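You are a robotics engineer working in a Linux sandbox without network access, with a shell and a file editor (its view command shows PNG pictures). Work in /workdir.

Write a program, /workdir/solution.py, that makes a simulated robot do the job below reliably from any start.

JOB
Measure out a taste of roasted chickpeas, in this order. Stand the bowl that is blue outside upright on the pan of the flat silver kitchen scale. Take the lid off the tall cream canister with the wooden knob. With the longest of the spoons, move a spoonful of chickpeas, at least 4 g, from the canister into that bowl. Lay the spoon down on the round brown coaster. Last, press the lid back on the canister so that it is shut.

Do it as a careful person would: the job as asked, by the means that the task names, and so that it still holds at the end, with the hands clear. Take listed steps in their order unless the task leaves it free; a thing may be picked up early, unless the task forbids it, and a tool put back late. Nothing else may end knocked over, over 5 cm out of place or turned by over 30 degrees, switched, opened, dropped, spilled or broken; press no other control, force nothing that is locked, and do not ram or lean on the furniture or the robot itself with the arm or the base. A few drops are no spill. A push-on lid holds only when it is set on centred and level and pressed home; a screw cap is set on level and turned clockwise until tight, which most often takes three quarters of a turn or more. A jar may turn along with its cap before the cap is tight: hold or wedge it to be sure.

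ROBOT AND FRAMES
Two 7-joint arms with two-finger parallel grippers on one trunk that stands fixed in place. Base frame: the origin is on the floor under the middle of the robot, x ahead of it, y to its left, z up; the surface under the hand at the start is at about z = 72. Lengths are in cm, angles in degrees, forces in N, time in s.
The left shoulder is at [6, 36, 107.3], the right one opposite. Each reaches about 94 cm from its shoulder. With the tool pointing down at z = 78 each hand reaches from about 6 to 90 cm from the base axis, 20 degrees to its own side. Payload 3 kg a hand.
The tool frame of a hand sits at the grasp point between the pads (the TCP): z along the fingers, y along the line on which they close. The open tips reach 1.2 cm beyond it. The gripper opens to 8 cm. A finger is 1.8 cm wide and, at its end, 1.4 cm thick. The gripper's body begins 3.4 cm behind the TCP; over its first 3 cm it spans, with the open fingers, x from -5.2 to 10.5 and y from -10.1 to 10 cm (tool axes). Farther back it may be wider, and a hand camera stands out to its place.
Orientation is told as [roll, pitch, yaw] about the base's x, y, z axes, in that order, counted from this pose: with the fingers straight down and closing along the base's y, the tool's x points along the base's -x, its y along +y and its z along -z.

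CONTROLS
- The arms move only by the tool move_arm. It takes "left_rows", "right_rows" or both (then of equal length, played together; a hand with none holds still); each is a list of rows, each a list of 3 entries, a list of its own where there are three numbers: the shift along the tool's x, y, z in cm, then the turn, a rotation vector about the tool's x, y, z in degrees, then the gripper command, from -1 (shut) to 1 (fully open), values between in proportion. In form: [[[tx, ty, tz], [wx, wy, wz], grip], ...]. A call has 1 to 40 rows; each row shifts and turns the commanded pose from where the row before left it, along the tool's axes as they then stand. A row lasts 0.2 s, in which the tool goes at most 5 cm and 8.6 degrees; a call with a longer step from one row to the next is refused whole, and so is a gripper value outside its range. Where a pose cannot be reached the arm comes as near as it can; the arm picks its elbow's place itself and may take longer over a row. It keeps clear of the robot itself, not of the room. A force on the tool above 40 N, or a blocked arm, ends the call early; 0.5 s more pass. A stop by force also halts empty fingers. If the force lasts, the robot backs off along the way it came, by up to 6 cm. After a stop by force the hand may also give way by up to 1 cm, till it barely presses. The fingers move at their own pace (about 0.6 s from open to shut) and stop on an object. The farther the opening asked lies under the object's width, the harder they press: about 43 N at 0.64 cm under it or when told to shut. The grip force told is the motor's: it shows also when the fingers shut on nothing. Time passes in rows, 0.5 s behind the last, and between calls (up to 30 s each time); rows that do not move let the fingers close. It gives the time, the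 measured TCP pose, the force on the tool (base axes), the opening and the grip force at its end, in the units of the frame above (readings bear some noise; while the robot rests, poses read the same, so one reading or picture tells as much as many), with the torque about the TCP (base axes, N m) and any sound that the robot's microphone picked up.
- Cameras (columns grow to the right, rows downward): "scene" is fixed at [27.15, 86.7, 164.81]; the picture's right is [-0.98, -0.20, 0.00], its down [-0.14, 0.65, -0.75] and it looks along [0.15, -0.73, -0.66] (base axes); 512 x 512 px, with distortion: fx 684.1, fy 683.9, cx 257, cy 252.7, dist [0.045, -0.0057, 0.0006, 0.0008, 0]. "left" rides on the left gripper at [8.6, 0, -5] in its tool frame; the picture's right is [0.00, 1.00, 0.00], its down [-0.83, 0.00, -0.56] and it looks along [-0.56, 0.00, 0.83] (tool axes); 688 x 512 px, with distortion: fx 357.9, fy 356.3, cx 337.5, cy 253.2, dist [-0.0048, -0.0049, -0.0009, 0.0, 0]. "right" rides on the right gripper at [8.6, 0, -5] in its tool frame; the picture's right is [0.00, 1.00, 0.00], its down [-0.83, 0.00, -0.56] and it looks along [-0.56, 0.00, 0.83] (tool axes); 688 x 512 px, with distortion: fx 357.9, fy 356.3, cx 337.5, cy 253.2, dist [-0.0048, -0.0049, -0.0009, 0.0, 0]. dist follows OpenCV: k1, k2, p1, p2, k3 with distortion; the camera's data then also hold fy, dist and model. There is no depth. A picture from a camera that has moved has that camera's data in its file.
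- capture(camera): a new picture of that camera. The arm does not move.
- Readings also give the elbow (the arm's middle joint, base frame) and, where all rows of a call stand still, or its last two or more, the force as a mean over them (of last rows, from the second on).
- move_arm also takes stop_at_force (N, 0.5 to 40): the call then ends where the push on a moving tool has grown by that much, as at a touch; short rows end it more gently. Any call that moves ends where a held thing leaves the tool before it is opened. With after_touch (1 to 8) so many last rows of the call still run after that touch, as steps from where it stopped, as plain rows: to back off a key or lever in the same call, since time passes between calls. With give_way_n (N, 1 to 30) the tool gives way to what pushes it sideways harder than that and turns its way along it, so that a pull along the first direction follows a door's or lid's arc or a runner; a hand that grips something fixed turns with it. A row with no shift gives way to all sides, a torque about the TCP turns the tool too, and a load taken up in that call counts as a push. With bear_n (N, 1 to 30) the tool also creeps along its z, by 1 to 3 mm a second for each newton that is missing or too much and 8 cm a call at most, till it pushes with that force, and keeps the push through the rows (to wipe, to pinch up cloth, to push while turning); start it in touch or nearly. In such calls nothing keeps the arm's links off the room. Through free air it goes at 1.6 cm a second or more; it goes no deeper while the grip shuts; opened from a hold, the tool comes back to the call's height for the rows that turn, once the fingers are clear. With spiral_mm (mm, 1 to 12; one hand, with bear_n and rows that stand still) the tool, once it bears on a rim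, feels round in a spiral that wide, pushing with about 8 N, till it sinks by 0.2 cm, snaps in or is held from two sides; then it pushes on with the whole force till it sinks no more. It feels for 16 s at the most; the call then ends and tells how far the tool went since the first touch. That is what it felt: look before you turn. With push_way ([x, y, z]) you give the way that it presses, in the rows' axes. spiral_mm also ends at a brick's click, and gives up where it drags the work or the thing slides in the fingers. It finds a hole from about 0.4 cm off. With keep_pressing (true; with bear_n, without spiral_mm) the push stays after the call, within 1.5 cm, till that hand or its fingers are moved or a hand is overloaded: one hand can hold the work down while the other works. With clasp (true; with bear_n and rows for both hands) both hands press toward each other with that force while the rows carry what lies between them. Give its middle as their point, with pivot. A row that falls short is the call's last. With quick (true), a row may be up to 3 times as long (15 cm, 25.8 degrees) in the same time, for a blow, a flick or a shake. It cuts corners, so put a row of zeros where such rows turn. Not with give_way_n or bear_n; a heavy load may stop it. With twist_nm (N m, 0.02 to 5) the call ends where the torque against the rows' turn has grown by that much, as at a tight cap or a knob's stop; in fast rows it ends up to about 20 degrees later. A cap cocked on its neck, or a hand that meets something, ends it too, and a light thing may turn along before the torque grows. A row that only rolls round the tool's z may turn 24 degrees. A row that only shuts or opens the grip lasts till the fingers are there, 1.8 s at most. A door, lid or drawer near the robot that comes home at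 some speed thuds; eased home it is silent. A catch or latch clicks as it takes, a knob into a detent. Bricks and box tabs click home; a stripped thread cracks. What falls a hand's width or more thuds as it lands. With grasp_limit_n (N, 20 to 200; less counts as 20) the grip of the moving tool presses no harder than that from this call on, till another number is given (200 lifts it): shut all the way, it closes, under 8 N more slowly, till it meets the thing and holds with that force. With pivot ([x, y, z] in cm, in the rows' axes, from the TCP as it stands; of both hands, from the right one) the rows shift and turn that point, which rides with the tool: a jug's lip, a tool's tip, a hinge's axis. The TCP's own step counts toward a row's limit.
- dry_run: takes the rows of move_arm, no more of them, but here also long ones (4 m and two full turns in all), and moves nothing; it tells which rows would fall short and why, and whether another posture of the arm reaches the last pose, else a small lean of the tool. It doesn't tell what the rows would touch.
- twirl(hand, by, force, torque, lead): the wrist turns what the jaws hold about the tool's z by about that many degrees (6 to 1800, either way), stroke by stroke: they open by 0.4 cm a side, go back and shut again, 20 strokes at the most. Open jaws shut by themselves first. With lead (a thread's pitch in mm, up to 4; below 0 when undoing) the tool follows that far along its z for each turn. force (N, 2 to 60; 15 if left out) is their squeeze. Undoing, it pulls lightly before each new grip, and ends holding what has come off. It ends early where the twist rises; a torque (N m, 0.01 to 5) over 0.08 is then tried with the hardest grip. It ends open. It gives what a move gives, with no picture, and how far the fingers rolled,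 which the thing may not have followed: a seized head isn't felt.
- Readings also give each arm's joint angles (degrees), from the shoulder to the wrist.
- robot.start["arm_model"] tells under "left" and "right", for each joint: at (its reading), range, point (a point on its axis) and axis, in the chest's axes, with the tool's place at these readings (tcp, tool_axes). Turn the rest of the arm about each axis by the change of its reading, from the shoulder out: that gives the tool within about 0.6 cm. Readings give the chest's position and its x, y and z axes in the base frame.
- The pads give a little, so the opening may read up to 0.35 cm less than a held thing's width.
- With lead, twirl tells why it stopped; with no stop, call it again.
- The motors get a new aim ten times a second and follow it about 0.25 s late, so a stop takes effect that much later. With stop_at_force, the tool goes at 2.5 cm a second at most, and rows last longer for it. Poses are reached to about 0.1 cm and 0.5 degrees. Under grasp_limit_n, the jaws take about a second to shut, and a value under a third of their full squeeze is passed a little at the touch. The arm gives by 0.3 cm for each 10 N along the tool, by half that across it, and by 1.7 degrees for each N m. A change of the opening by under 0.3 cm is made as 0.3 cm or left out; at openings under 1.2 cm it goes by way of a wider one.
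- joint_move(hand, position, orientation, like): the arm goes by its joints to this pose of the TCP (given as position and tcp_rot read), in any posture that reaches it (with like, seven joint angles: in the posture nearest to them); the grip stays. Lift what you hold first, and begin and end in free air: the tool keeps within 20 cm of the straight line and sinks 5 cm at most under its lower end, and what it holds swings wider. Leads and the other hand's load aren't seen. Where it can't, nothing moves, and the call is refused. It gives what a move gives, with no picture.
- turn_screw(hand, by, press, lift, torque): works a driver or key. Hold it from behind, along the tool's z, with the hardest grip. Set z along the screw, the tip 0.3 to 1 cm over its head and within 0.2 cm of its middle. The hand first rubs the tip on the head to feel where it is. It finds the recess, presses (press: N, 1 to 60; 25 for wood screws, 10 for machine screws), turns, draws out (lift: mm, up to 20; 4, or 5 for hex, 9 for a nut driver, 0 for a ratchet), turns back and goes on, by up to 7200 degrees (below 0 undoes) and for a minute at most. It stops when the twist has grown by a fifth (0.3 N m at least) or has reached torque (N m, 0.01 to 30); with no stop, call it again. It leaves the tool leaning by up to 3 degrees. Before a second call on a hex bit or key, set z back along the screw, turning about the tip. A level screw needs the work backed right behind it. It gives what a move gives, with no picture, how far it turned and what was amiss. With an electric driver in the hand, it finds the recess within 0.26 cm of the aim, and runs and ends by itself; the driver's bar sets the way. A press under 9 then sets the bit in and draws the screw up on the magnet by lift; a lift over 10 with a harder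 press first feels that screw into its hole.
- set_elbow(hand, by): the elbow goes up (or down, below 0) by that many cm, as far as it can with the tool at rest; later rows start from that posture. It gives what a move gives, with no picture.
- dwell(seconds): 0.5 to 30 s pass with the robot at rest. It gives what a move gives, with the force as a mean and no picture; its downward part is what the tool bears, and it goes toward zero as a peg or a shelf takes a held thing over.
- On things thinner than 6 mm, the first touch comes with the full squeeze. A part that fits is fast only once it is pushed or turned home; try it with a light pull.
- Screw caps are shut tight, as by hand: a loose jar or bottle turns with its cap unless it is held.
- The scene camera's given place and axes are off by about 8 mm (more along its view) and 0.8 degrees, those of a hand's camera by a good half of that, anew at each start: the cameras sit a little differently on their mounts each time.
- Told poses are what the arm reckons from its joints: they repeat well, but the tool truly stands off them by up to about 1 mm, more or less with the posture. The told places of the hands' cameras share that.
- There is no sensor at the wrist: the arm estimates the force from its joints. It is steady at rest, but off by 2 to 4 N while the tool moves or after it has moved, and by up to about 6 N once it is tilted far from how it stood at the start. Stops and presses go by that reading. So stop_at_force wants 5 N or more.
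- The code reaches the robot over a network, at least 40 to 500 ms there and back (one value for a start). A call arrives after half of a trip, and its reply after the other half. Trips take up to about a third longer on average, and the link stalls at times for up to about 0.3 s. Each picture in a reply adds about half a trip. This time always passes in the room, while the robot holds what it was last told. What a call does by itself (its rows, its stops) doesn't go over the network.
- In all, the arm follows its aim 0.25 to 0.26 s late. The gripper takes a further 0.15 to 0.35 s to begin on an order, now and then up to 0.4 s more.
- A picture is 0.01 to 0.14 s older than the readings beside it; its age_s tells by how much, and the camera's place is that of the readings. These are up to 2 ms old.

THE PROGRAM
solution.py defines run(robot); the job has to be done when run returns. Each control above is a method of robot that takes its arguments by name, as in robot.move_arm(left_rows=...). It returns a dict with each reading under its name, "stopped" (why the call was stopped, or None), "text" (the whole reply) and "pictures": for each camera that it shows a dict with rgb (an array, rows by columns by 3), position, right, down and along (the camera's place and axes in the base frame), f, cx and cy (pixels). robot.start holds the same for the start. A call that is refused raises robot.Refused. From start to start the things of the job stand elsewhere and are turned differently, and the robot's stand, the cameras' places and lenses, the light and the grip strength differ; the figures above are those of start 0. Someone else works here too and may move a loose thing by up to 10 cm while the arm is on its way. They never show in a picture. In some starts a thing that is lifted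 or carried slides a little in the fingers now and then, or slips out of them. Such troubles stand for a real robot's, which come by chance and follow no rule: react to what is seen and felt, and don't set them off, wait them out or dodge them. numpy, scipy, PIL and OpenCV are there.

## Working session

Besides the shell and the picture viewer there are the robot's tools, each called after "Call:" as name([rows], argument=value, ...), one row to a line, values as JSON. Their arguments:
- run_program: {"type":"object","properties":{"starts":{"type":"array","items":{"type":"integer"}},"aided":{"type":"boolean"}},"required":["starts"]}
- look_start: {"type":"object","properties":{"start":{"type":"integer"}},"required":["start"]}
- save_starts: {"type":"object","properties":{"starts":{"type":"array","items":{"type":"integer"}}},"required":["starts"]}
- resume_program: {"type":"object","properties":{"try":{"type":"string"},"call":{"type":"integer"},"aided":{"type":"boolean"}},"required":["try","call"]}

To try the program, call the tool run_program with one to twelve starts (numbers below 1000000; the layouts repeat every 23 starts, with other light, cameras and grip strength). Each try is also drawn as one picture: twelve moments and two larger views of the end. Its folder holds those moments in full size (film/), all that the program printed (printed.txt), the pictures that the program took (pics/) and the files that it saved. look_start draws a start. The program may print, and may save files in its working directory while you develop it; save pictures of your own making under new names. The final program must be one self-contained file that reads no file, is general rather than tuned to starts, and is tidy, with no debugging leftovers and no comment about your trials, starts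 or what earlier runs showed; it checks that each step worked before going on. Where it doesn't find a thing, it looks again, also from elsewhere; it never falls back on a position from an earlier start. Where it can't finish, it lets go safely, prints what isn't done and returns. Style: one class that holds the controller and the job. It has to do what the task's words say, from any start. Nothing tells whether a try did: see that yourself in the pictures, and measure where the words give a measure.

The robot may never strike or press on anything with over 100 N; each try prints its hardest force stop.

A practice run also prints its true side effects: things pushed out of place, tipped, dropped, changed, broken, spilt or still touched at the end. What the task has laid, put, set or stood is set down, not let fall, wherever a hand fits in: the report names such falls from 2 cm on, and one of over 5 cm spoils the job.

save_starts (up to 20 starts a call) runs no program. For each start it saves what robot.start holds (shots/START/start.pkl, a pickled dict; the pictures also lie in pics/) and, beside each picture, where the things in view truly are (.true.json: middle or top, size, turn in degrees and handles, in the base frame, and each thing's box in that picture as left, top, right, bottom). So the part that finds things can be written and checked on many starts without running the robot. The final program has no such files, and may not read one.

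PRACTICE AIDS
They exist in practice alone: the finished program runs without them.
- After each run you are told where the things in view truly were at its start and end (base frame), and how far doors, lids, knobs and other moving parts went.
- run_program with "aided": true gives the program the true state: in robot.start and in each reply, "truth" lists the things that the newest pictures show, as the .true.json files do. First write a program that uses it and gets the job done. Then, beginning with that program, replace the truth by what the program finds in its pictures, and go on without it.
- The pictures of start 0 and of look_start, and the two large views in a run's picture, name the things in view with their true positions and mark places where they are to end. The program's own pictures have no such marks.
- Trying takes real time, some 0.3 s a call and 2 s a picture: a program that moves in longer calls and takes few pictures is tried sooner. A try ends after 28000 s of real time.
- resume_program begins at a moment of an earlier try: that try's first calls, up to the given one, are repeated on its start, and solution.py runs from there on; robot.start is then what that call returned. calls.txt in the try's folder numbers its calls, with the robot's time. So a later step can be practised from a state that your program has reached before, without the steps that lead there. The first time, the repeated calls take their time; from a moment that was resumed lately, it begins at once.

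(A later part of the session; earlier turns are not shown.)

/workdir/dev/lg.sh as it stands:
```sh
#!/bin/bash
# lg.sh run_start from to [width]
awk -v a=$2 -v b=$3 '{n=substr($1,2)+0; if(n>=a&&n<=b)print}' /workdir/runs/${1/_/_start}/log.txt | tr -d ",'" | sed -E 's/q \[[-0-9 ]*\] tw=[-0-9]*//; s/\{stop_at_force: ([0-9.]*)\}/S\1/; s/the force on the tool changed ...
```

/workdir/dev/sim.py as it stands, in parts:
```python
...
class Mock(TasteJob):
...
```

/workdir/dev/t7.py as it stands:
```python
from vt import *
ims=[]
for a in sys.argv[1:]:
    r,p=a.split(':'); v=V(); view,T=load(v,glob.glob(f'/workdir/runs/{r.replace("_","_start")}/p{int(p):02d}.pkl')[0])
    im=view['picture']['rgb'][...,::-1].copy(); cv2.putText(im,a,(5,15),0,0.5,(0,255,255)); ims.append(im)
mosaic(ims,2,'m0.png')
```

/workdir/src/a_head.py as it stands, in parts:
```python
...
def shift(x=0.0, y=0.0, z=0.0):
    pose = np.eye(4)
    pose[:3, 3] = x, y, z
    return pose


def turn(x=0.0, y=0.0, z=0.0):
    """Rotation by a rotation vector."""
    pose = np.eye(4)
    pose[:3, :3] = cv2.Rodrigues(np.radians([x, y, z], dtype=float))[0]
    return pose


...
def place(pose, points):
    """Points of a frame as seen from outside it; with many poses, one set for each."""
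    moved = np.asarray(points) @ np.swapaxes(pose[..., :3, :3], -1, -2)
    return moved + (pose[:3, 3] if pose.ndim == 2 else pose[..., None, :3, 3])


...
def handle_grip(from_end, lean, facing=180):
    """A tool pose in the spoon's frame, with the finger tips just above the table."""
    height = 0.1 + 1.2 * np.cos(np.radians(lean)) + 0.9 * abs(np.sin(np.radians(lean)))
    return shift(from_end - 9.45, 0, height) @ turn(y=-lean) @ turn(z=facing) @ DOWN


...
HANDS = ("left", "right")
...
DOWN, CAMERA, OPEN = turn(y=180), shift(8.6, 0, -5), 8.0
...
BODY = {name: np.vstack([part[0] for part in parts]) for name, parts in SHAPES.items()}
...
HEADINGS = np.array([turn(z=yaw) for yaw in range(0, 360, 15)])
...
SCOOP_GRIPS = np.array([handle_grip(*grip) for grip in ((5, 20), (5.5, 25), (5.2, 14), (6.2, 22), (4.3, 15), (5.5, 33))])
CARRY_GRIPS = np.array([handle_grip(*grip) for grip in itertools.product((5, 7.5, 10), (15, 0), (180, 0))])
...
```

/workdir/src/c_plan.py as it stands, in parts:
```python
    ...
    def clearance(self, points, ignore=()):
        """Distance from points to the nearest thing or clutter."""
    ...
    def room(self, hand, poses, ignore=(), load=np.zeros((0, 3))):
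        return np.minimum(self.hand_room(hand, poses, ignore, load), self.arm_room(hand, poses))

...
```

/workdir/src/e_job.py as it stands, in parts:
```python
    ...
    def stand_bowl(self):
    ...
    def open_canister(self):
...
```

View /workdir/dev/m0.png

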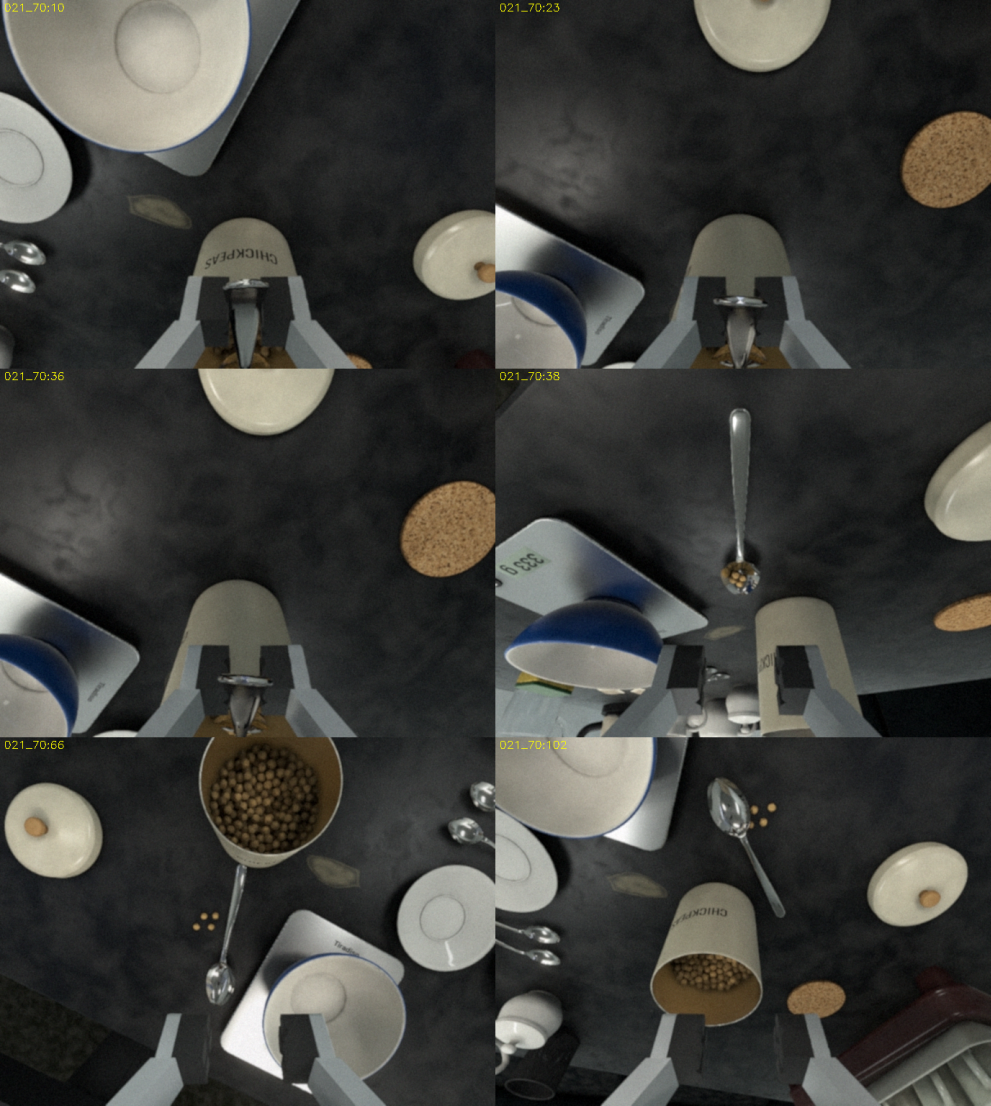

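```bash
cd /workdir/dev && cat > t35.py <<'E'
from sim import *
import io,contextlib
rng=np.random.default_rng(0); R=[]
EXT=np.array([handle_grip(*g) for g in itertools.product((5,7.5,10),(15,0,-15,30,-30),(180,0))])
for k in range(23):
    m=Mock(k); m.stand_bowl(); m.open_canister(); a=m.things['spoon'][:2,3].copy(); b=m.things['canister'][:2,3]
    n=0
    while n<30:
        p=a+(b-a)*rng.uniform(0,1.0)+rng.normal(0,4,2); sp=shift(*p,72)@turn(z=rng.uniform(0,360))
        m.things['spoon']=sp
        if m.clearance(place(sp,BODY['spoon']),('spoon','coaster')).min()<0: continue
        n+=1; ig=('spoon','coaster')
        f=lambda G:max(m.room(h,sp@G,ig).max() for h in HANDS)
        D=np.array([shift(x,0,1.4)@H@DOWN for x in (6.4,) for H in HEADINGS]); D2=np.array([shift(x,0,1.4)@H@DOWN for x in (6.4,-1,-7.5) for H in HEADINGS])
        R.append((f(SCOOP_GRIPS),f(CARRY_GRIPS),f(EXT),f(D),f(D2)))
R=np.array(R); print((R>0.3).mean(0).round(3)); b=R[:,:2].max(1)<0.3; print(b.mean().round(3),(R[b]>0.3).mean(0).round(2))
E
python3 t35.py
```

```text
[0.523 0.713 0.765 0.832 0.967]
0.271 [0.   0.   0.14 0.73 0.89]
```

```bash
cd /workdir && dev/lg.sh 021_70 174 199 140 | grep -vE " mv [lr] [0-9]+ (S7.0 )?\[[-0-9. ]*\] d=0.[0-4].*w 2.[56]. ?$"; cd dev; python3 t7.py 021_70:55 021_70:58; python3 -c "
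import cv2; i=cv2.imread('m0.png'); cv2.imwrite('m0.png',cv2.resize(i,None,fx=.6,fy=.6,interpolation=cv2.INTER_AREA))"
```

```text
[174 445s] UPTURNED p52 False [0.86/142 0.46/79] err=[0.27 0.21 0.0] tilt=0/17 yaw=0
[177 456s] look p53 spoon True [0.89/190] moved=0.15 err=[0.23 0.07 0.0] tilt=0/17 yaw=0
[180 461s] look p54 spoon True [0.87/259] moved=0.78 err=[0.47 -0.67 0.0] tilt=0/17 yaw=-1
[181 465s] mv l 19 S6 [53.94 1.05 73.23] d=0.93/0.3 F [0.4 -0.3 0.1] w 2.62 row 17 (left hand): FORCE
[183 468s] mv l 3 [53.92 1.06 73.38] d=0.03/0.5 F [0.0 -1.3 -0.3] w 0.49 
[184 468s] grasp p55 spoon True [0.99/184 0.99/182] err=[0.47 -0.77 0.0] tilt=0/10 yaw=-1 in_hand [0.6 0.05 1.38] bias [0.05 0. 0.02] [-0. 0
[185 470s] mv l 4 [53.92 1.02 76.38] d=0.04/0.1 F [1.0 -0.7 -1.6] w 0.49 
[186 470s] hold p56 spoon [1.00/183 1.00/182] [-0. 0. 0.] [-0. -0. 0.] err=[0.5 -0.78 0.0] tilt=0/10 yaw=-2
[187 475s] mv l 15 [46.49 0.03 76.37] d=0.03/0.4 F [0.2 -1.3 -0.6] w 0.49 
[188 475s] hold p57 spoon [0.99/183 1.00/181] [-0. 0. 0.] [-0. -0. 0.] err=[0.7 -0.53 -0.01] tilt=0/9 yaw=-1
[189 479s] mv l 13 S6 [46.48 0.11 73.43] d=0.08/0.3 F [-0.5 -0.6 2.0] w 0.49 
[192 483s] look p58 spoon True [0.52/109 0.30/51 0.33/37 0.75/160] moved=1.08 err=[1.69 -0.89 0.0] tilt=0/15 yaw=1
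[195 488s] UPTURNED p59 False [0.65/116 0.64/116] err=[1.69 -0.89 0.0] tilt=0/15 yaw=1
[197 495s] look p60 spoon True [0.54/111 0.47/81 0.52/102 0.90/173] moved=1.85 err=[-0.08 -0.36 0.0] tilt=0/15 yaw=-0
[199 499s] look p61 spoon True [0.93/188] moved=0.07 err=[-0.1 -0.29 0.0] tilt=0/15 yaw=-0
```

View /workdir/dev/m0.png

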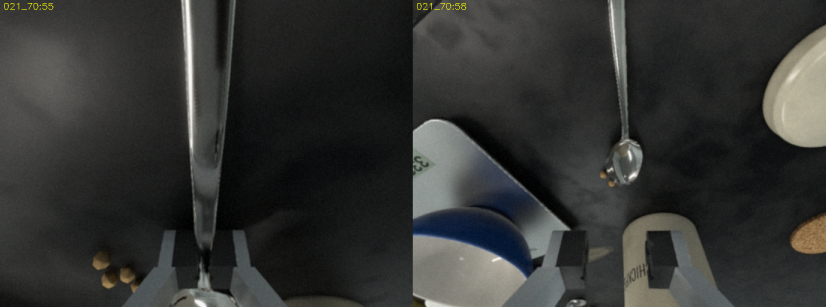

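```bash
cd /workdir; wc -l src/*.py; cat src/a_head.py src/b_motion.py
```

```text
  238 src/a_head.py
  167 src/b_motion.py
  152 src/c_plan.py
  265 src/d_vision.py
  499 src/e_job.py
 1321 total
"""Spoon a taste of chickpeas from a lidded canister into a bowl on a kitchen scale.

Things are found with the hand cameras by matching their outlines. Grasps, places
and headings are chosen for reach and clearance. Poses are 4 x 4 matrices in the
base frame; lengths are in cm and angles in degrees.
"""
import collections
import itertools
import re

import cv2
import numpy as np
from scipy import ndimage, optimize
from scipy.spatial.transform import Rotation


def shift(x=0.0, y=0.0, z=0.0):
    pose = np.eye(4)
    pose[:3, 3] = x, y, z
    return pose


def turn(x=0.0, y=0.0, z=0.0):
    """Rotation by a rotation vector."""
    pose = np.eye(4)
    pose[:3, :3] = cv2.Rodrigues(np.radians([x, y, z], dtype=float))[0]
    return pose


def nudge(delta):
    return shift(*delta[:3]) @ turn(*delta[3:])


def inv(pose):
    return np.linalg.inv(pose)


def place(pose, points):
    """Points of a frame as seen from outside it; with many poses, one set for each."""
    moved = np.asarray(points) @ np.swapaxes(pose[..., :3, :3], -1, -2)
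    return moved + (pose[:3, 3] if pose.ndim == 2 else pose[..., None, :3, 3])


def rotvec(pose):
    return Rotation.from_matrix(pose[:3, :3]).as_rotvec(degrees=True)


def heading(pose):
    return np.degrees(np.arctan2(pose[1, 0] - pose[0, 1], pose[0, 0] + pose[1, 1]))


def attitude(tool):
    """A tool pose as its lean about x and y, and its yaw."""
    yaw = heading(tool @ DOWN)
    return np.append(rotvec(turn(z=-yaw) @ tool @ DOWN)[:2], yaw)


def tilt(pose):
    return np.degrees(np.arccos(np.clip(pose[2, 2], -1, 1)))


def wrap(angle):
    return (angle + 180.0) % 360.0 - 180.0


def apart(a, b):
    """Level distance between two poses."""
    return float(np.linalg.norm(a[:2, 3] - b[:2, 3]))


def alike(a, b, distance, angle=180.0):
    step = inv(a) @ b
    return np.linalg.norm(step[:3, 3]) < distance and np.linalg.norm(rotvec(step)) <= angle


def levelled(pose, foot):
    """A pose stood upright at a height."""
    return shift(*pose[:2, 3], foot) @ turn(z=heading(pose))


def swing(x, y):
    """A turn about the pinched point, in the tool's frame."""
    return PINCH @ turn(x, y) @ inv(PINCH)


def dot(a, b):
    return (a * b).sum(-1, keepdims=True)


def unit(vector):
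    return vector / np.sqrt(dot(vector, vector) + 1e-9)


def merit(room):
    """The worth of a margin: it rises steeply at first and levels off at a few cm."""
    return 1 - np.exp(-np.maximum(room, -10) / 1.5)


def lathe(*profile, count=96):
    """Points of a round body from its (radius, height) profile."""
    a = np.linspace(0, 2 * np.pi, count, endpoint=False)
    return np.vstack([np.c_[r * np.cos(a), r * np.sin(a), np.full(count, z)] for r, z in profile])


def block(xs, ys, zs, step=99.0):
    """Grid of points that fills a box, corners included."""
    axes = [np.linspace(lo, hi, int(np.ceil((hi - lo) / step)) + 1) for lo, hi in (xs, ys, zs)]
    return np.array(list(itertools.product(*axes)))


def scale_plate():
    corner = lathe((2.0, 1.6), (2.0, 1.8), count=32)
    return np.vstack([corner + (x, y, 0) for x in (-9.0, 9.0) for y in (-6.5, 6.5)])


def spoon_bowl():
    shell = lathe((1.0, 1.4), (0.93, 0.95), (0.75, 0.5), (0.45, 0.15), count=48)
    x = shell[:, 0]
    return np.c_[6.43 + 3.02 * x, 1.93 * shell[:, 1] * (1 - 0.12 * x), shell[:, 2]]


def spoon_handle(first, last):
    return np.array([(x, side * half, z + up) for x, half, z in HANDLE[first:last + 1]
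                     for side in (-1, 1) for up in (-0.08, 0.08)])


def handle_grip(from_end, lean, facing=180):
    """A tool pose in the spoon's frame, with the finger tips just above the table."""
    height = 0.1 + 1.2 * np.cos(np.radians(lean)) + 0.9 * abs(np.sin(np.radians(lean)))
    return shift(from_end - 9.45, 0, height) @ turn(y=-lean) @ turn(z=facing) @ DOWN


def tip_path(rim, *stations):
    """Spoon poses over a vessel, from its tip's (way past the middle, depth under the rim, pitch)."""
    return np.array([shift(x, 0, rim - depth) @ turn(y=pitch) @ inv(SPOON_TIP) for x, depth, pitch in stations])


def scoop_path(depth):
    """Down into the canister, across it and up along its far wall, with the handle clear of the near rim."""
    depth = min(depth, 7.8)
    dig = [(1, depth - 0.7), (2.6, depth), (4.1, depth - 0.1), *((4.3, share * depth) for share in (0.75, 0.45, 0.1))]
    dig = [(x, down, np.degrees(np.arctan(down / (x + 5.1))) + 7) for x, down in dig]
    level = 2.5, -4, -8
    return tip_path(CANISTER_HEIGHT, level, (0.5, -2, 53), (0.2, depth - 2.6, 55), *dig, (4.1, -1, 0), level)


# The robot.
Posture = collections.namedtuple("Posture", "wrist roll bend twist")
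HANDS = ("left", "right")
SIDE, OTHER = {"left": 1, "right": -1}, {"left": "right", "right": "left"}
SHOULDER = {hand: np.array([6.0, 36.0 * SIDE[hand], 107.3]) for hand in HANDS}
UPPER_ARM, FOREARM, WRIST_BACK, WRIST_ASIDE, SHOULDER_ROOM = 32.65, 39.3, 20.7, 8.8, 20.0
WRIST_MIDDLE, WRIST_SWING = {"left": -45.0, "right": 45.0}, 164.0
DOWN, CAMERA, OPEN = turn(y=180), shift(8.6, 0, -5), 8.0
FINGER = np.vstack([block((-1.2, 1.2), (-0.3, 1.8), (-1, 1.6)), block((-1.5, 1.5), (0.3, 3.3), (-4.5, -2))])
HAND = np.vstack([block((-0.9, 0.9), (-2.7, 2.7), (1.2, 1.2)), block((-1.2, 1.2), (-4.3, 4.3), (-2, -2)),
                  block((-2.8, 2.8), (-10.2, 10.2), (-10.4, -3.4), 3.5), block((-5.2, -5.2), (-3, 3), (-7, -3.4)),
                  block((7, 10.5), (-1.7, 1.7), (-7, -3.4)), lathe((5, -14), (5, -20), (5, -26), count=8)])
# Stances of the left hand, mirrored for the right one: x, y, z, yaw and pitch.
SURVEY = ((48, 16, 112, 0, 18), (65, 16, 108, 0, 13), (58, 24, 110, -90, 8))
PARKED = (32, 52, 115, 0, 0)
# Where the hands meet, and the tool's pose as seen from a camera that looks steeply down.
MEETING, LOOK_DOWN = shift(58, 0, 104), turn(y=-20) @ turn(z=180) @ DOWN @ inv(CAMERA)

# The table and the things. A thing's frame lies in the middle of its foot.
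TABLE, AREA, CELL = 72.0, (15.0, 110.0, -60.0, 60.0), 1.25
CANISTER_HEIGHT, LID_SEAT, BOWL_HEIGHT = 13.5, 12.1, 6.8
PAN, DISPLAY, BUTTON = shift(1.8, 0, 1.8), shift(-8.6, 0, 1.8), shift(-8.6, -5.5, 1.8)
SPOON_TIP, SPOON_HOLLOW, SPOON_REST = shift(9.45, 0, 1.4), (6.4, 0, 1.4), shift(-2.7, 0, 0.35) @ turn(y=-2)
# The spoon's handle from its end on: place along the spoon, half width, height.
HANDLE = np.array([(-9.45, 0.15, 0.25), (-9.3, 0.38, 0.23), (-8.9, 0.55, 0.17), (-7.2, 0.57, 0.15),
                   (-5.6, 0.52, 0.42), (-1.6, 0.37, 1.07), (0.4, 0.28, 1.45), (2.1, 0.26, 1.68),
                   (3.5, 0.36, 1.48)])
# Weights on log red, green and blue: what is stronger inside an outline than outside.
BRIGHT, WHITE, DARK = (1 / 3, 1 / 3, 1 / 3), (1, 0, 0), (-1, 0, 0)
ORANGE, BLUE, MIRROR = (1, 0, -1), (-1, 0, 1), (0.33, 0.34, 0.33)
# Convex parts of each thing: points, contrast, the height at which a coarse search
# looks for it (or None), and whether the thing's other parts can hide it.
SHAPES = {
    "bowl": [(lathe((7.38, 6.8)), WHITE, 6.8, False),
             (lathe((7.62, 6.7), (7.38, 5.6), (6.85, 4.2), (6.0, 2.8), (4.75, 1.5), (3.3, 0.5), (3.2, 0)),
              BLUE, 6.7, False)],
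    "scale": [(scale_plate(), BRIGHT, 1.8, False), (place(BUTTON, lathe((0.92, 0.2))), DARK, 2.0, False)],
    "coaster": [(lathe((4.97, 0.1), (4.97, 0.6)), ORANGE, 0.5, False)],
    "canister": [(lathe((5.3, 0), (5.3, 13.5)), BRIGHT, None, False), (lathe((5.1, 13.5)), ORANGE, 13.5, False)],
    "lid": [(lathe((5.57, 0), (5.57, 1.3), (5.4, 1.7), (4.8, 2.0), (3.0, 2.4)), BRIGHT, 1.3, False),
            (lathe((0.8, 3.45), (1.03, 3.7), (1.03, 4.0), (0.8, 4.27), (0.4, 4.4)), ORANGE, 3.85, False)],
    "spoon": [(spoon_bowl(), MIRROR, 1.4, True), (spoon_handle(0, 4), MIRROR, 0.25, True),
              (spoon_handle(3, 6), MIRROR, 0.9, True), (spoon_handle(5, 8), MIRROR, None, True)],
}
BODY = {name: np.vstack([part[0] for part in parts]) for name, parts in SHAPES.items()}
# Each thing as an obstacle: a box's half length and half width, a rounding around it, its height.
SOLID = {"bowl": (0, 0, 7.6, 6.8), "scale": (9, 6.5, 2, 2.0), "coaster": (0, 0, 5, 0.6),
         "canister": (0, 0, 5.3, 13.5), "lid": (0, 0, 5.6, 4.4), "spoon": (7.8, 0, 1.7, 1.8)}
# How far a pose's six coordinates may be off: on a level base, on top of that when askew, and in the fingers.
FREEDOM = {name: np.array([2, 2, 0, 0, 0, 10 * (name in ("scale", "spoon"))]) for name in SHAPES}
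UPWARD, ROLLED, ASKEW = np.array([(0, 0, 0.4, 0, 0, 0), (0, 0, 0.4, 8, 0, 0), (0, 0, 0.5, 8, 8, 0)])
SLIDE = {"bowl": (0.3, 0.2, 0.5, 6, 6, 0), "lid": (0.4, 0.3, 0.3, 3, 4, 0), "spoon": (0.1, 0.15, 0.05, 0, 1.5, 1.5)}
# Turns about the tool's x and y, through the pinched point, by which a held thing may have swung.
PINCH = shift(-0.6, 0, 0.7)
SWINGS = {"bowl": [(0, 0), (-5, 0), (5, 0)], "lid": [(0, 0)], "spoon": [(0, angle) for angle in range(8, -33, -4)]}

# Handling. Grips are tool poses in a thing's frame.
HEADINGS = np.array([turn(z=yaw) for yaw in range(0, 360, 15)])
RIM_GRIPS = np.array([shift(7.05, 0, 5.8) @ turn(y=12) @ turn(z=side) @ DOWN for side in (90, -90)])
KNOB_GRIP = shift(z=3.95) @ DOWN
SCOOP_GRIPS = np.array([handle_grip(*grip) for grip in ((5, 20), (5.5, 25), (5.2, 14), (6.2, 22), (4.3, 15), (5.5, 33))])
CARRY_GRIPS = np.array([handle_grip(*grip) for grip in itertools.product((5, 7.5, 10), (15, 0), (180, 0))])
END_GRIPS = np.array([handle_grip(2.5, lean, facing) for lean in (15, 0) for facing in (180, 0)])
GAP = {"bowl": 3.5, "lid": 4.6, "spoon": 2.6}
GRIP_WIDTH = {"bowl": (0.55, 1.6), "lid": (0.7, 2.4), "spoon": (0.08, 1.4)}
LIFTS = (0, 1, 2, 3, 4.5, 6, 8, 10, 13, 16, 20, 25, 30)
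HOVER, GUARD_N, LEAST_ROOM, MOST_LEAN, DIG = 13.0, 7.0, 0.4, 35.0, 2.3
POUR = tip_path(BOWL_HEIGHT, (2, -3, -8), (2, -0.5, 6), (2, 2, 20), (1.6, 3, 33), (1.1, 3.9, 46), (0.7, 4.6, 58),
                (0, 4.3, 69), (-0.7, 4, 80))
# How a spoon may lie that has fallen: hollow down, or leaning in a vessel.
UPTURN = shift(2.1) @ turn(y=-2.8) @ turn(x=180) @ shift(-2.1, 0, -1.76)
LEANING = {"canister": shift(-5.2, 0, CANISTER_HEIGHT) @ turn(y=30) @ shift(0.8, 0, -1.14),
           "bowl": shift(-7.4, 0, BOWL_HEIGHT) @ turn(y=29) @ shift(4.5, 0, -0.5)}
# The scale shows whole grams, so a gain of 5 proves at least 4 g.
WANTED_GRAMS, MOST_SPOONFULS = 5, 4
# The display's digits at 8 cells to the cm, and as pictures of twice that size.
FONT = """
..++++... ...+++... ..++++... ..++++... .....++.. .+++++++. ...+++... ++++++++. ..++++... ..++++...
.+#####.. .++##+... .+#####+. .+#####+. ....+##+. .#######. .+#####.. +#######. .+#####.. .+####+..
.##+.+#+. .+###+... +##+.+#+. +##+++##. ...+###+. .##+..... .##+++#+. .+++++#+. +##..+#+. +##++##+.
+##..+#+. .+++#+... .++..+##. .++..+##. ...####+. .##...... .##...... .....+#.. +#+..+#+. +#+..+#+.
+#+...##. ...+#+... .....+#+. .....+#+. ..+#++#+. .##++++.. +#+.++... ....+#+.. .##..+#+. +#+...##.
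+#+...##. ...+#+... ....+##.. ...+##+.. .+#+.+#+. .######+. +######.. ....##... ..####+.. +##..+##.
+#+...##. ...+#+... ...+##+.. ...+###+. .#+..+#+. .++..+##. +##+.+#+. ...+#+... .+#++##+. .+##+###.
+#+...##. ...+#+... ..+##.... .....+##. +#+++##+. ......##+ +#+...##. ...##.... +#+...##. ..++++##.
.#+..+#+. ...+#+... .+#+..... .++...##+ +#######+ ......##+ +#+...##. ..+#+.... +#+...##. ......#+.
.##+.+#+. ...+#+... +##+..... +##+.+##. .....##+. .##+.+##. .##+.+#+. ..+#+.... +#+..+##. .++..+#+.
.+####+.. .++####+. +#######. .+#####+. .....+#.. .+#####+. .+#####.. ..##+.... .###+##+. .+####+..
...+++... .+++++++. .+++++++. ..++++... ......+.. ..++++... ...+++... ..++..... ..++++... ..++++...
"""
DIGITS = [cv2.resize(np.float32([[".+#".index(c) for c in row] for row in FONT.split()[digit::10]]), None, fx=2, fy=2)
          for digit in range(10)]


class TasteJob:
    """The controller of both arms and the job that it does."""

    def __init__(self, robot):
        self.robot = robot
        self.reading = robot.start
        self.opening = dict.fromkeys(HANDS, OPEN)
        self.mount_error = dict.fromkeys(HANDS, np.eye(4))
        self.things = {}
        self.clutter = None
        self.table_box = None
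        self.hand = "left"
        self.held = self.lost = self.last_sound = None
        self.in_hand = self.hold_bias = np.eye(4)
        self.good_grip = self.laden = self.spoon_rolled = self.spoon_fell = False
        self.fill = 5.0
        self.spoonfuls = 0
        self.empty_grams, self.grams = np.nan, 0.0

    # ------------------------------------------------------------------ moving

    def tool(self, hand=None):
        hand = hand or self.hand
        pose = shift(*self.reading[hand + "_position"])
        pose[:3, :3] = Rotation.from_euler("xyz", self.reading[hand + "_tcp_rot"], degrees=True).as_matrix()
        return pose @ DOWN

    @staticmethod
    def stance(hand, x, y, z, yaw, pitch):
        return shift(x, SIDE[hand] * y, z) @ turn(z=SIDE[hand] * yaw) @ turn(y=pitch) @ DOWN

    def rows(self, paths):
        """The arguments of a call that leads hands through poses, one a row."""
        rows = {}
        for hand, path in paths.items():
            steps = [inv(a) @ b for a, b in zip([self.tool(hand), *path], path)]
            rows[hand + "_rows"] = [[step[:3, 3].tolist(), rotvec(step).tolist(), self.opening[hand] / 4 - 1]
                                    for step in steps]
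        return rows

    def send(self, paths, **options):
        self.reading = self.robot.move_arm(**self.rows(paths), **options)
        for sound in re.findall("snap|pop", str(self.reading.get("heard"))):
            self.last_sound = sound
        if self.held:
            self.things[self.held] = self.tool() @ self.in_hand
            if self.reading[self.hand + "_gripper_width"] < GRIP_WIDTH[self.held][0]:
                self.lost, self.held, self.laden = self.held, None, False
                raise RuntimeError(f"the {self.lost} slipped out of the fingers")

    def play(self, paths, **options):
        """Follow paths of any length; False if a hand stopped short.

        The bowl is carried in short calls, since it can sink onto the table without leaving the fingers.
        """
        length, most = max(map(len, paths.values())), 2 if self.held == "bowl" and not options else 40
        for first in range(0, length, most):
            piece = {hand: (path + path[-1:] * length)[first:min(first + most, length)] for hand, path in paths.items()}
            self.send(piece, **options)
            if self.reading["stopped"] or not all(alike(self.tool(h), piece[h][-1], 0.8, 3.0) for h in piece):
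                return False
        return True

    def winding(self, hand, pose):
        """The tool's yaw, counted so that the wrist never turns through its stop."""
        x, y, _ = pose[:3, 3] - SHOULDER[hand]
        about = np.degrees(np.arctan2(y, x)) + self.posture(hand, pose).twist
        return about + wrap(heading(pose @ DOWN) - about)

    def route(self, hand, goals, step=3.0, spin=7.5, pivot=(0, 0, 0), far=False):
        """Poses through the goals, on which the point `pivot` of the tool's frame goes straight.

        The tool takes the shortest turn, but on a `far` way the one that the wrist's stop allows.
        """
        poses = [self.tool(hand)]
        for goal in goals:
            a, b = (np.append(place(pose, pivot), attitude(pose)) for pose in (poses[-1], goal))
            b[5] = a[5] + (self.winding(hand, goal) - self.winding(hand, poses[-1]) if far else wrap(b[5] - a[5]))
            count = int(max(np.linalg.norm((b - a)[:3]) / step, np.linalg.norm((b - a)[3:]) / spin)) + 1
            for mix in np.linspace(a, b, count + 1)[1:]:
                poses.append(shift(*mix[:3]) @ turn(z=mix[5]) @ turn(*mix[3:5]) @ DOWN @ inv(shift(*pivot)))
        return poses[1:]

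    def move(self, goals, step=3.0, spin=7.5, pivot=(0, 0, 0), **options):
        return self.play({self.hand: self.route(self.hand, goals, step, spin, pivot)}, **options)

    def go(self, goals, *pace, **options):
        arrived = self.move(goals, *pace, **options)
        if not arrived and not self.reading["stopped"] and alike(self.tool(), goals[-1], 3.0, 5.0):
            arrived = self.move(goals[-1:], *pace, **options)
        if not arrived:
            raise RuntimeError(f"the {self.hand} hand stopped short: {self.reading['stopped'] or 'out of reach'}")

    def rise(self, height, step=3.0):
        self.go([shift(z=height) @ self.tool()], step)

    def stay(self, rows=1, **options):
        self.send({self.hand: [self.tool()] * rows}, **options)

    def set_jaws(self, opening):
        self.opening[self.hand] = opening
        self.stay(3)

    def pace(self):
        """Step, turn and pivot of a row, to suit what is held."""
        if self.laden:
            return 1.0, 3.0, place(self.in_hand, SPOON_HOLLOW)
        if self.held:
            return 1.3 if self.held == "bowl" else 2.2, 5.5, self.in_hand[:3, 3]
        return 3.2, 7.5, (0, 0, 0)

    def way(self, goal):
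        """Poses that lead to a goal over or round what is in the way; a load is kept as low as may be."""
        if alike(self.tool(), goal, 4.0, 30.0):
            return [goal]
        far = not alike(self.tool(), goal, 10.0, 30.0)
        line = np.array([self.tool(), *self.route(self.hand, [goal], *self.pace(), far)])
        across = unit(np.cross(goal[:3, 3] - line[0, :3, 3], (0, 0, 1)))
        inward = unit((SHOULDER[self.hand] - line[:, :3, 3].mean(0)) * (1, 1, 0))
        bows = [np.zeros(3), *(size * side for size in (5, 10, 16) for side in (across, -across, inward))]
        wanted, toll = {None: 3.0, "spoon": 2.5}.get(self.held, 1.3), 3.0 if self.held else 0.5
        detours = [(toll * lift + np.linalg.norm(bow), lift, bow) for lift in LIFTS for bow in bows]
        best, least = None, np.inf
        for cost, lift, bow in sorted(detours, key=lambda detour: detour[0]):
            if cost >= least:
                break
            path = line.copy()
            path[:, :3, 3] += np.sin(np.linspace(0, np.pi, len(line)))[:, None] * bow
            path[:, 2, 3] = np.maximum(path[:, 2, 3], line[:, 2, 3].min() + lift)
            want = np.maximum(wanted - self.hand_room(self.hand, path, load=self.load()), 0)
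            want += np.maximum(1.0 - self.arm_room(self.hand, path), 0)
            cost += 100 * (want.max() + want.mean())
            if cost < least:
                best, least = path, cost
        return [pose for pose in (*best, goal) if not alike(pose, line[0], 0.05, 0.1)]

    def in_reach(self, path):
        """Whether the working hand gets to a path and along it, as the robot itself reckons."""
        way = self.way(path[0])[:-1]
        poses = [*way[::len(way) // 20 + 2], *path]
        return "fall short" not in self.robot.dry_run(**self.rows({self.hand: poses}))["text"]

    def travel(self, goal):
        step, spin, pivot = self.pace()
        self.go(self.way(goal), 1.25 * step, 1.1 * spin, pivot)

    def unwind(self):
        """Bring an arm that has run into its joints' stops back to the posture in which it began."""
        self.move([shift(z=max(TABLE + 30 - self.tool()[2, 3], 1)) @ self.tool()], 1.5)
        if self.tool()[2, 3] > TABLE + 20:
            position, orientation, like = (self.robot.start[self.hand + key]
                                           for key in ("_position", "_tcp_rot", "_joint angles"))
            self.reading = self.robot.joint_move(hand=self.hand, position=position, orientation=orientation, like=like)
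            self.stay()

    def use(self, hand):
        """Make a hand the working one, with the other one out of its way."""
        self.hand = OTHER[hand]
        self.park()
        self.hand = hand

    def park(self):
        goal = self.stance(self.hand, *PARKED)
        if not alike(self.tool(), goal, 2.0):
            self.travel(goal)
```

```bash
cd /workdir; cat src/c_plan.py
```

```text
    # ------------------------------------------------------------------ planning

    @staticmethod
    def posture(hand, poses):
        """With the elbow up: the wrist's place, the forearm's roll, the wrist's bend and its twist for tool poses."""
        across, along = poses[..., :3, 0], poses[..., :3, 2]
        wrist = flange = poses[..., :3, 3] - WRIST_BACK * along
        for _ in range(3):
            line = wrist - SHOULDER[hand]
            reach, line = np.sqrt(dot(line, line)), unit(line)
            cosine = (reach ** 2 + FOREARM ** 2 - UPPER_ARM ** 2) / (2 * reach * FOREARM)
            slope, under = np.arccos(np.clip(cosine, -1, 1)) + np.radians(12), unit(line * line[..., 2:] - (0, 0, 1))
            forearm = np.cos(slope) * line + np.sin(slope) * under
            outward = unit(forearm - dot(forearm, along) * along)
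            wrist = flange - WRIST_ASIDE * outward
        inward = np.cos(slope) * under - np.sin(slope) * line
        angles = (np.arctan2(dot(np.cross(forearm, inward), along), dot(inward, along)),
                  np.arccos(np.clip(dot(forearm, along), -1, 1)),
                  np.arctan2(dot(np.cross(outward, across), along), -dot(outward, across)))
        roll, bend, twist = np.degrees(angles)[..., 0]
        return Posture(wrist, roll, bend, WRIST_MIDDLE[hand] + wrap(twist - WRIST_MIDDLE[hand]))

    def arm_room(self, hand, poses):
        """Margin to the shoulders, the arm's full stretch, a straight wrist and the wrist's stop, all scaled as cm."""
        wrist, _, bend, twist = self.posture(hand, poses)
        joints = wrist, poses[..., :3, 3] - WRIST_BACK * poses[..., :3, 2]
        margins = [np.linalg.norm((joint - shoulder)[..., :2], axis=-1) - SHOULDER_ROOM
                   for joint in joints for shoulder in SHOULDER.values()]
        stretch = UPPER_ARM + FOREARM - 0.5 - np.linalg.norm(wrist - SHOULDER[hand], axis=-1)
        to_stop = WRIST_SWING - np.abs(twist - WRIST_MIDDLE[hand])
        return np.minimum.reduce([*margins, stretch, bend / 6, to_stop / 10])

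    def clearance(self, points, ignore=()):
        """Distance from points to the nearest thing or clutter."""
        cells = (points - (AREA[0], AREA[2], TABLE + CELL / 2)) / CELL
        nearest = ndimage.map_coordinates(self.clutter, np.moveaxis(cells, -1, 0), order=1, mode="nearest")
        for name, pose in self.things.items():
            if name != self.held and name not in ignore:
                length, width, rounding, height = SOLID[name]
                local = place(inv(pose), points)
                side = np.hypot(*np.moveaxis(np.maximum(np.abs(local[..., :2]) - (length, width), 0), -1, 0)) - rounding
                top = local[..., 2] - height
                gap = np.hypot(np.maximum(side, 0), np.maximum(top, 0)) + np.minimum(np.maximum(side, top), 0)
                nearest = np.minimum(nearest, gap)
        return nearest

    def ground(self, name, pose):
        """Height of the surface under a thing at this place."""
        if name == "lid" and (self.lid_is_on() or apart(pose, self.things["canister"]) < 3):
            return TABLE + LID_SEAT
        x, y, _ = np.abs(place(inv(self.things["scale"]), pose[:3, 3]))
        return TABLE + PAN[2, 3] * (name != "scale" and x < 11 and y < 8.5)

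    def load(self):
        """Points of the held thing in the tool's frame."""
        return place(self.in_hand, BODY[self.held][::5]) if self.held else np.zeros((0, 3))

    def hand_room(self, hand, poses, ignore=(), load=np.zeros((0, 3))):
        wrist = self.clearance(self.posture(hand, poses).wrist[..., None, :], ignore)[..., 0] - 6.5
        return np.minimum(self.clearance(place(poses, np.vstack([HAND, load])), ignore).min(-1), wrist)

    def room(self, hand, poses, ignore=(), load=np.zeros((0, 3))):
        return np.minimum(self.hand_room(hand, poses, ignore, load), self.arm_room(hand, poses))

    def effort(self, hand, poses):
        """A small cost for the wrist's turn from its present pose to each of these."""
        return np.abs(self.posture(hand, poses).twist - self.posture(hand, self.tool(hand)).twist) / 1500

    def roomiest(self, paths, ignore=(), cost=0.0):
        """Index of the best among paths of the working hand, an array of shape (paths, poses, 4, 4)."""
        hand, arm = self.hand_room(self.hand, paths, ignore).min(1), self.arm_room(self.hand, paths).min(1)
        strain = np.abs(self.posture(self.hand, paths).roll).max(1) / 250
        worth = merit(hand) + merit(arm) - strain ** 2 - self.effort(self.hand, paths[:, 0]) - cost
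        room = np.minimum(hand, arm)
        ranking = [index for index in np.argsort(-worth - 10 * (room > 0)) if room[index] > -0.5]
        if not ranking:
            raise RuntimeError(f"the {self.hand} hand has no room")
        return next((index for index in ranking[:8] if room[index] > 0 and self.in_reach(paths[index])), ranking[0])

    def plan_transfer(self, name, grips, target, base):
        """Hand and grip with which a round thing is best brought to a target pose on the thing `base`."""
        plans = []
        for hand, grip in itertools.product(HANDS, grips):
            picks = self.things[name] @ HEADINGS @ grip
            room = self.room(hand, picks, (name,))
            there = self.room(hand, target @ HEADINGS @ grip, (name, base))
            twist = self.posture(hand, picks).twist[:, None] - self.posture(hand, target @ HEADINGS @ grip).twist
            worth = (merit(np.minimum(room[:, None], there)) - np.abs(twist) / 1000).max(1) - self.effort(hand, picks)
            best = worth.argmax()
            plans.append((worth[best] + 0.05 * (hand == self.hand), hand, HEADINGS[best] @ grip))
        return max(plans, key=lambda plan: plan[0])[1:]

    def spoon_room(self, hand, grips, name, path):
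        """For each grip, the margin with which the hand leads the spoon along a path at a thing."""
        poses = self.things[name] @ HEADINGS[:, None, None] @ path[:, None] @ grips
        return self.room(hand, poses, ("spoon", "coaster")).min(1).max(0)

    def plan_spoon(self, grips, scooping):
        """Hand and grip for what the spoon has still to do, and whether it can be taken so where it lies."""
        plans = []
        for hand in HANDS:
            pick = self.room(hand, self.things["spoon"] @ grips, ("spoon", "coaster"))
            work = rest = self.spoon_room(hand, grips, "coaster", SPOON_REST[None])
            if scooping:
                work = np.minimum(self.spoon_room(hand, grips, "canister", scoop_path(self.fill + DIG)[2:]),
                                  self.spoon_room(hand, grips, "bowl", POUR))
            for index, grip in enumerate(grips):
                worth = sum(weight * max(merit(room[index]) + (room[index] > LEAST_ROOM), floor)
                            for weight, room, floor in ((1.0, work, -np.inf), (0.6, pick, 0), (0.3, rest, 0)))
                plans.append((worth - 0.02 * index, hand, grip, pick[index] > LEAST_ROOM))
        return max(plans, key=lambda plan: plan[0])[1:]

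    def any_spoon_grip(self, grips):
        """Hand and grip with which the spoon is most easily taken up, just to move it."""
        rooms = np.array([self.room(hand, self.things["spoon"] @ grips, ("spoon", "coaster")) for hand in HANDS])
        hand, grip = np.unravel_index(np.argmax(merit(rooms) - 0.01 * np.arange(len(grips))), rooms.shape)
        return HANDS[hand], grips[grip]

    def spoon_space(self):
        """Points low over the table that the hand needs to take the spoon up and to lay it down."""
        hand, grip, _ = self.plan_spoon(SCOOP_GRIPS, True)
        rests = self.things["coaster"] @ HEADINGS @ SPOON_REST @ grip
        poses = [self.things["spoon"] @ grip, rests[self.room(hand, rests, ("spoon", "coaster")).argmax()]]
        points = np.vstack(place(np.array(poses), HAND))
        return points[points[:, 2] < TABLE + 7]

    def pan_place(self):
        """The bowl's place on the pan: a little aside if it would crowd the spoon."""
        pan = self.things["scale"] @ PAN
        x, y, _ = place(inv(pan) @ self.things["spoon"], (-4.5, 0, 0))
        return pan @ shift(y=-1.5 * np.sign(y) if np.hypot(x, y) < 21 else 0.0)

    def free_place(self, next_hand, next_grip, reserved=None):
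        """A pose on the bare table for the held thing, from which a hand can take it up again."""
        low, high = self.table_box
        spots = block((low[0], high[0]), (low[1], high[1]), (TABLE, TABLE), 2.5)
        spots = spots[self.clearance(spots + (0, 0, 0.5)) > SOLID[self.held][2] + 1]
        poses = (np.array([shift(*spot) for spot in spots])[:, None] @ HEADINGS[::2]).reshape(-1, 4, 4)
        points = place(poses, BODY[self.held][::5])
        room = np.minimum(points[..., :2] - low, high - points[..., :2]).min((1, 2)) + 3
        room = np.minimum(room, 0.6 * self.clearance(points).min(1))
        if reserved is not None:
            gap = np.linalg.norm(poses[:, None, :2, 3] - reserved[:, :2], axis=2).min(1) - SOLID[self.held][2]
            room = np.minimum(room, np.maximum(gap, 0.6 + 0.05 * gap))
        cost = np.linalg.norm(poses[:, :2, 3] - self.things[self.held][:2, 3], axis=1) / 300
        keep = np.argsort(cost - merit(room))[:900]
        poses, tools = poses[keep], poses[keep] @ inv(self.in_hand)
        room = np.minimum.reduce([room[keep], self.room(self.hand, tools), self.room(next_hand, poses @ next_grip)])
        if not len(room) or room.max() < 0:
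            raise RuntimeError(f"there is no free place for the {self.held}")
        return poses[np.argmax(merit(room) - cost[keep] - self.effort(self.hand, tools))]
```

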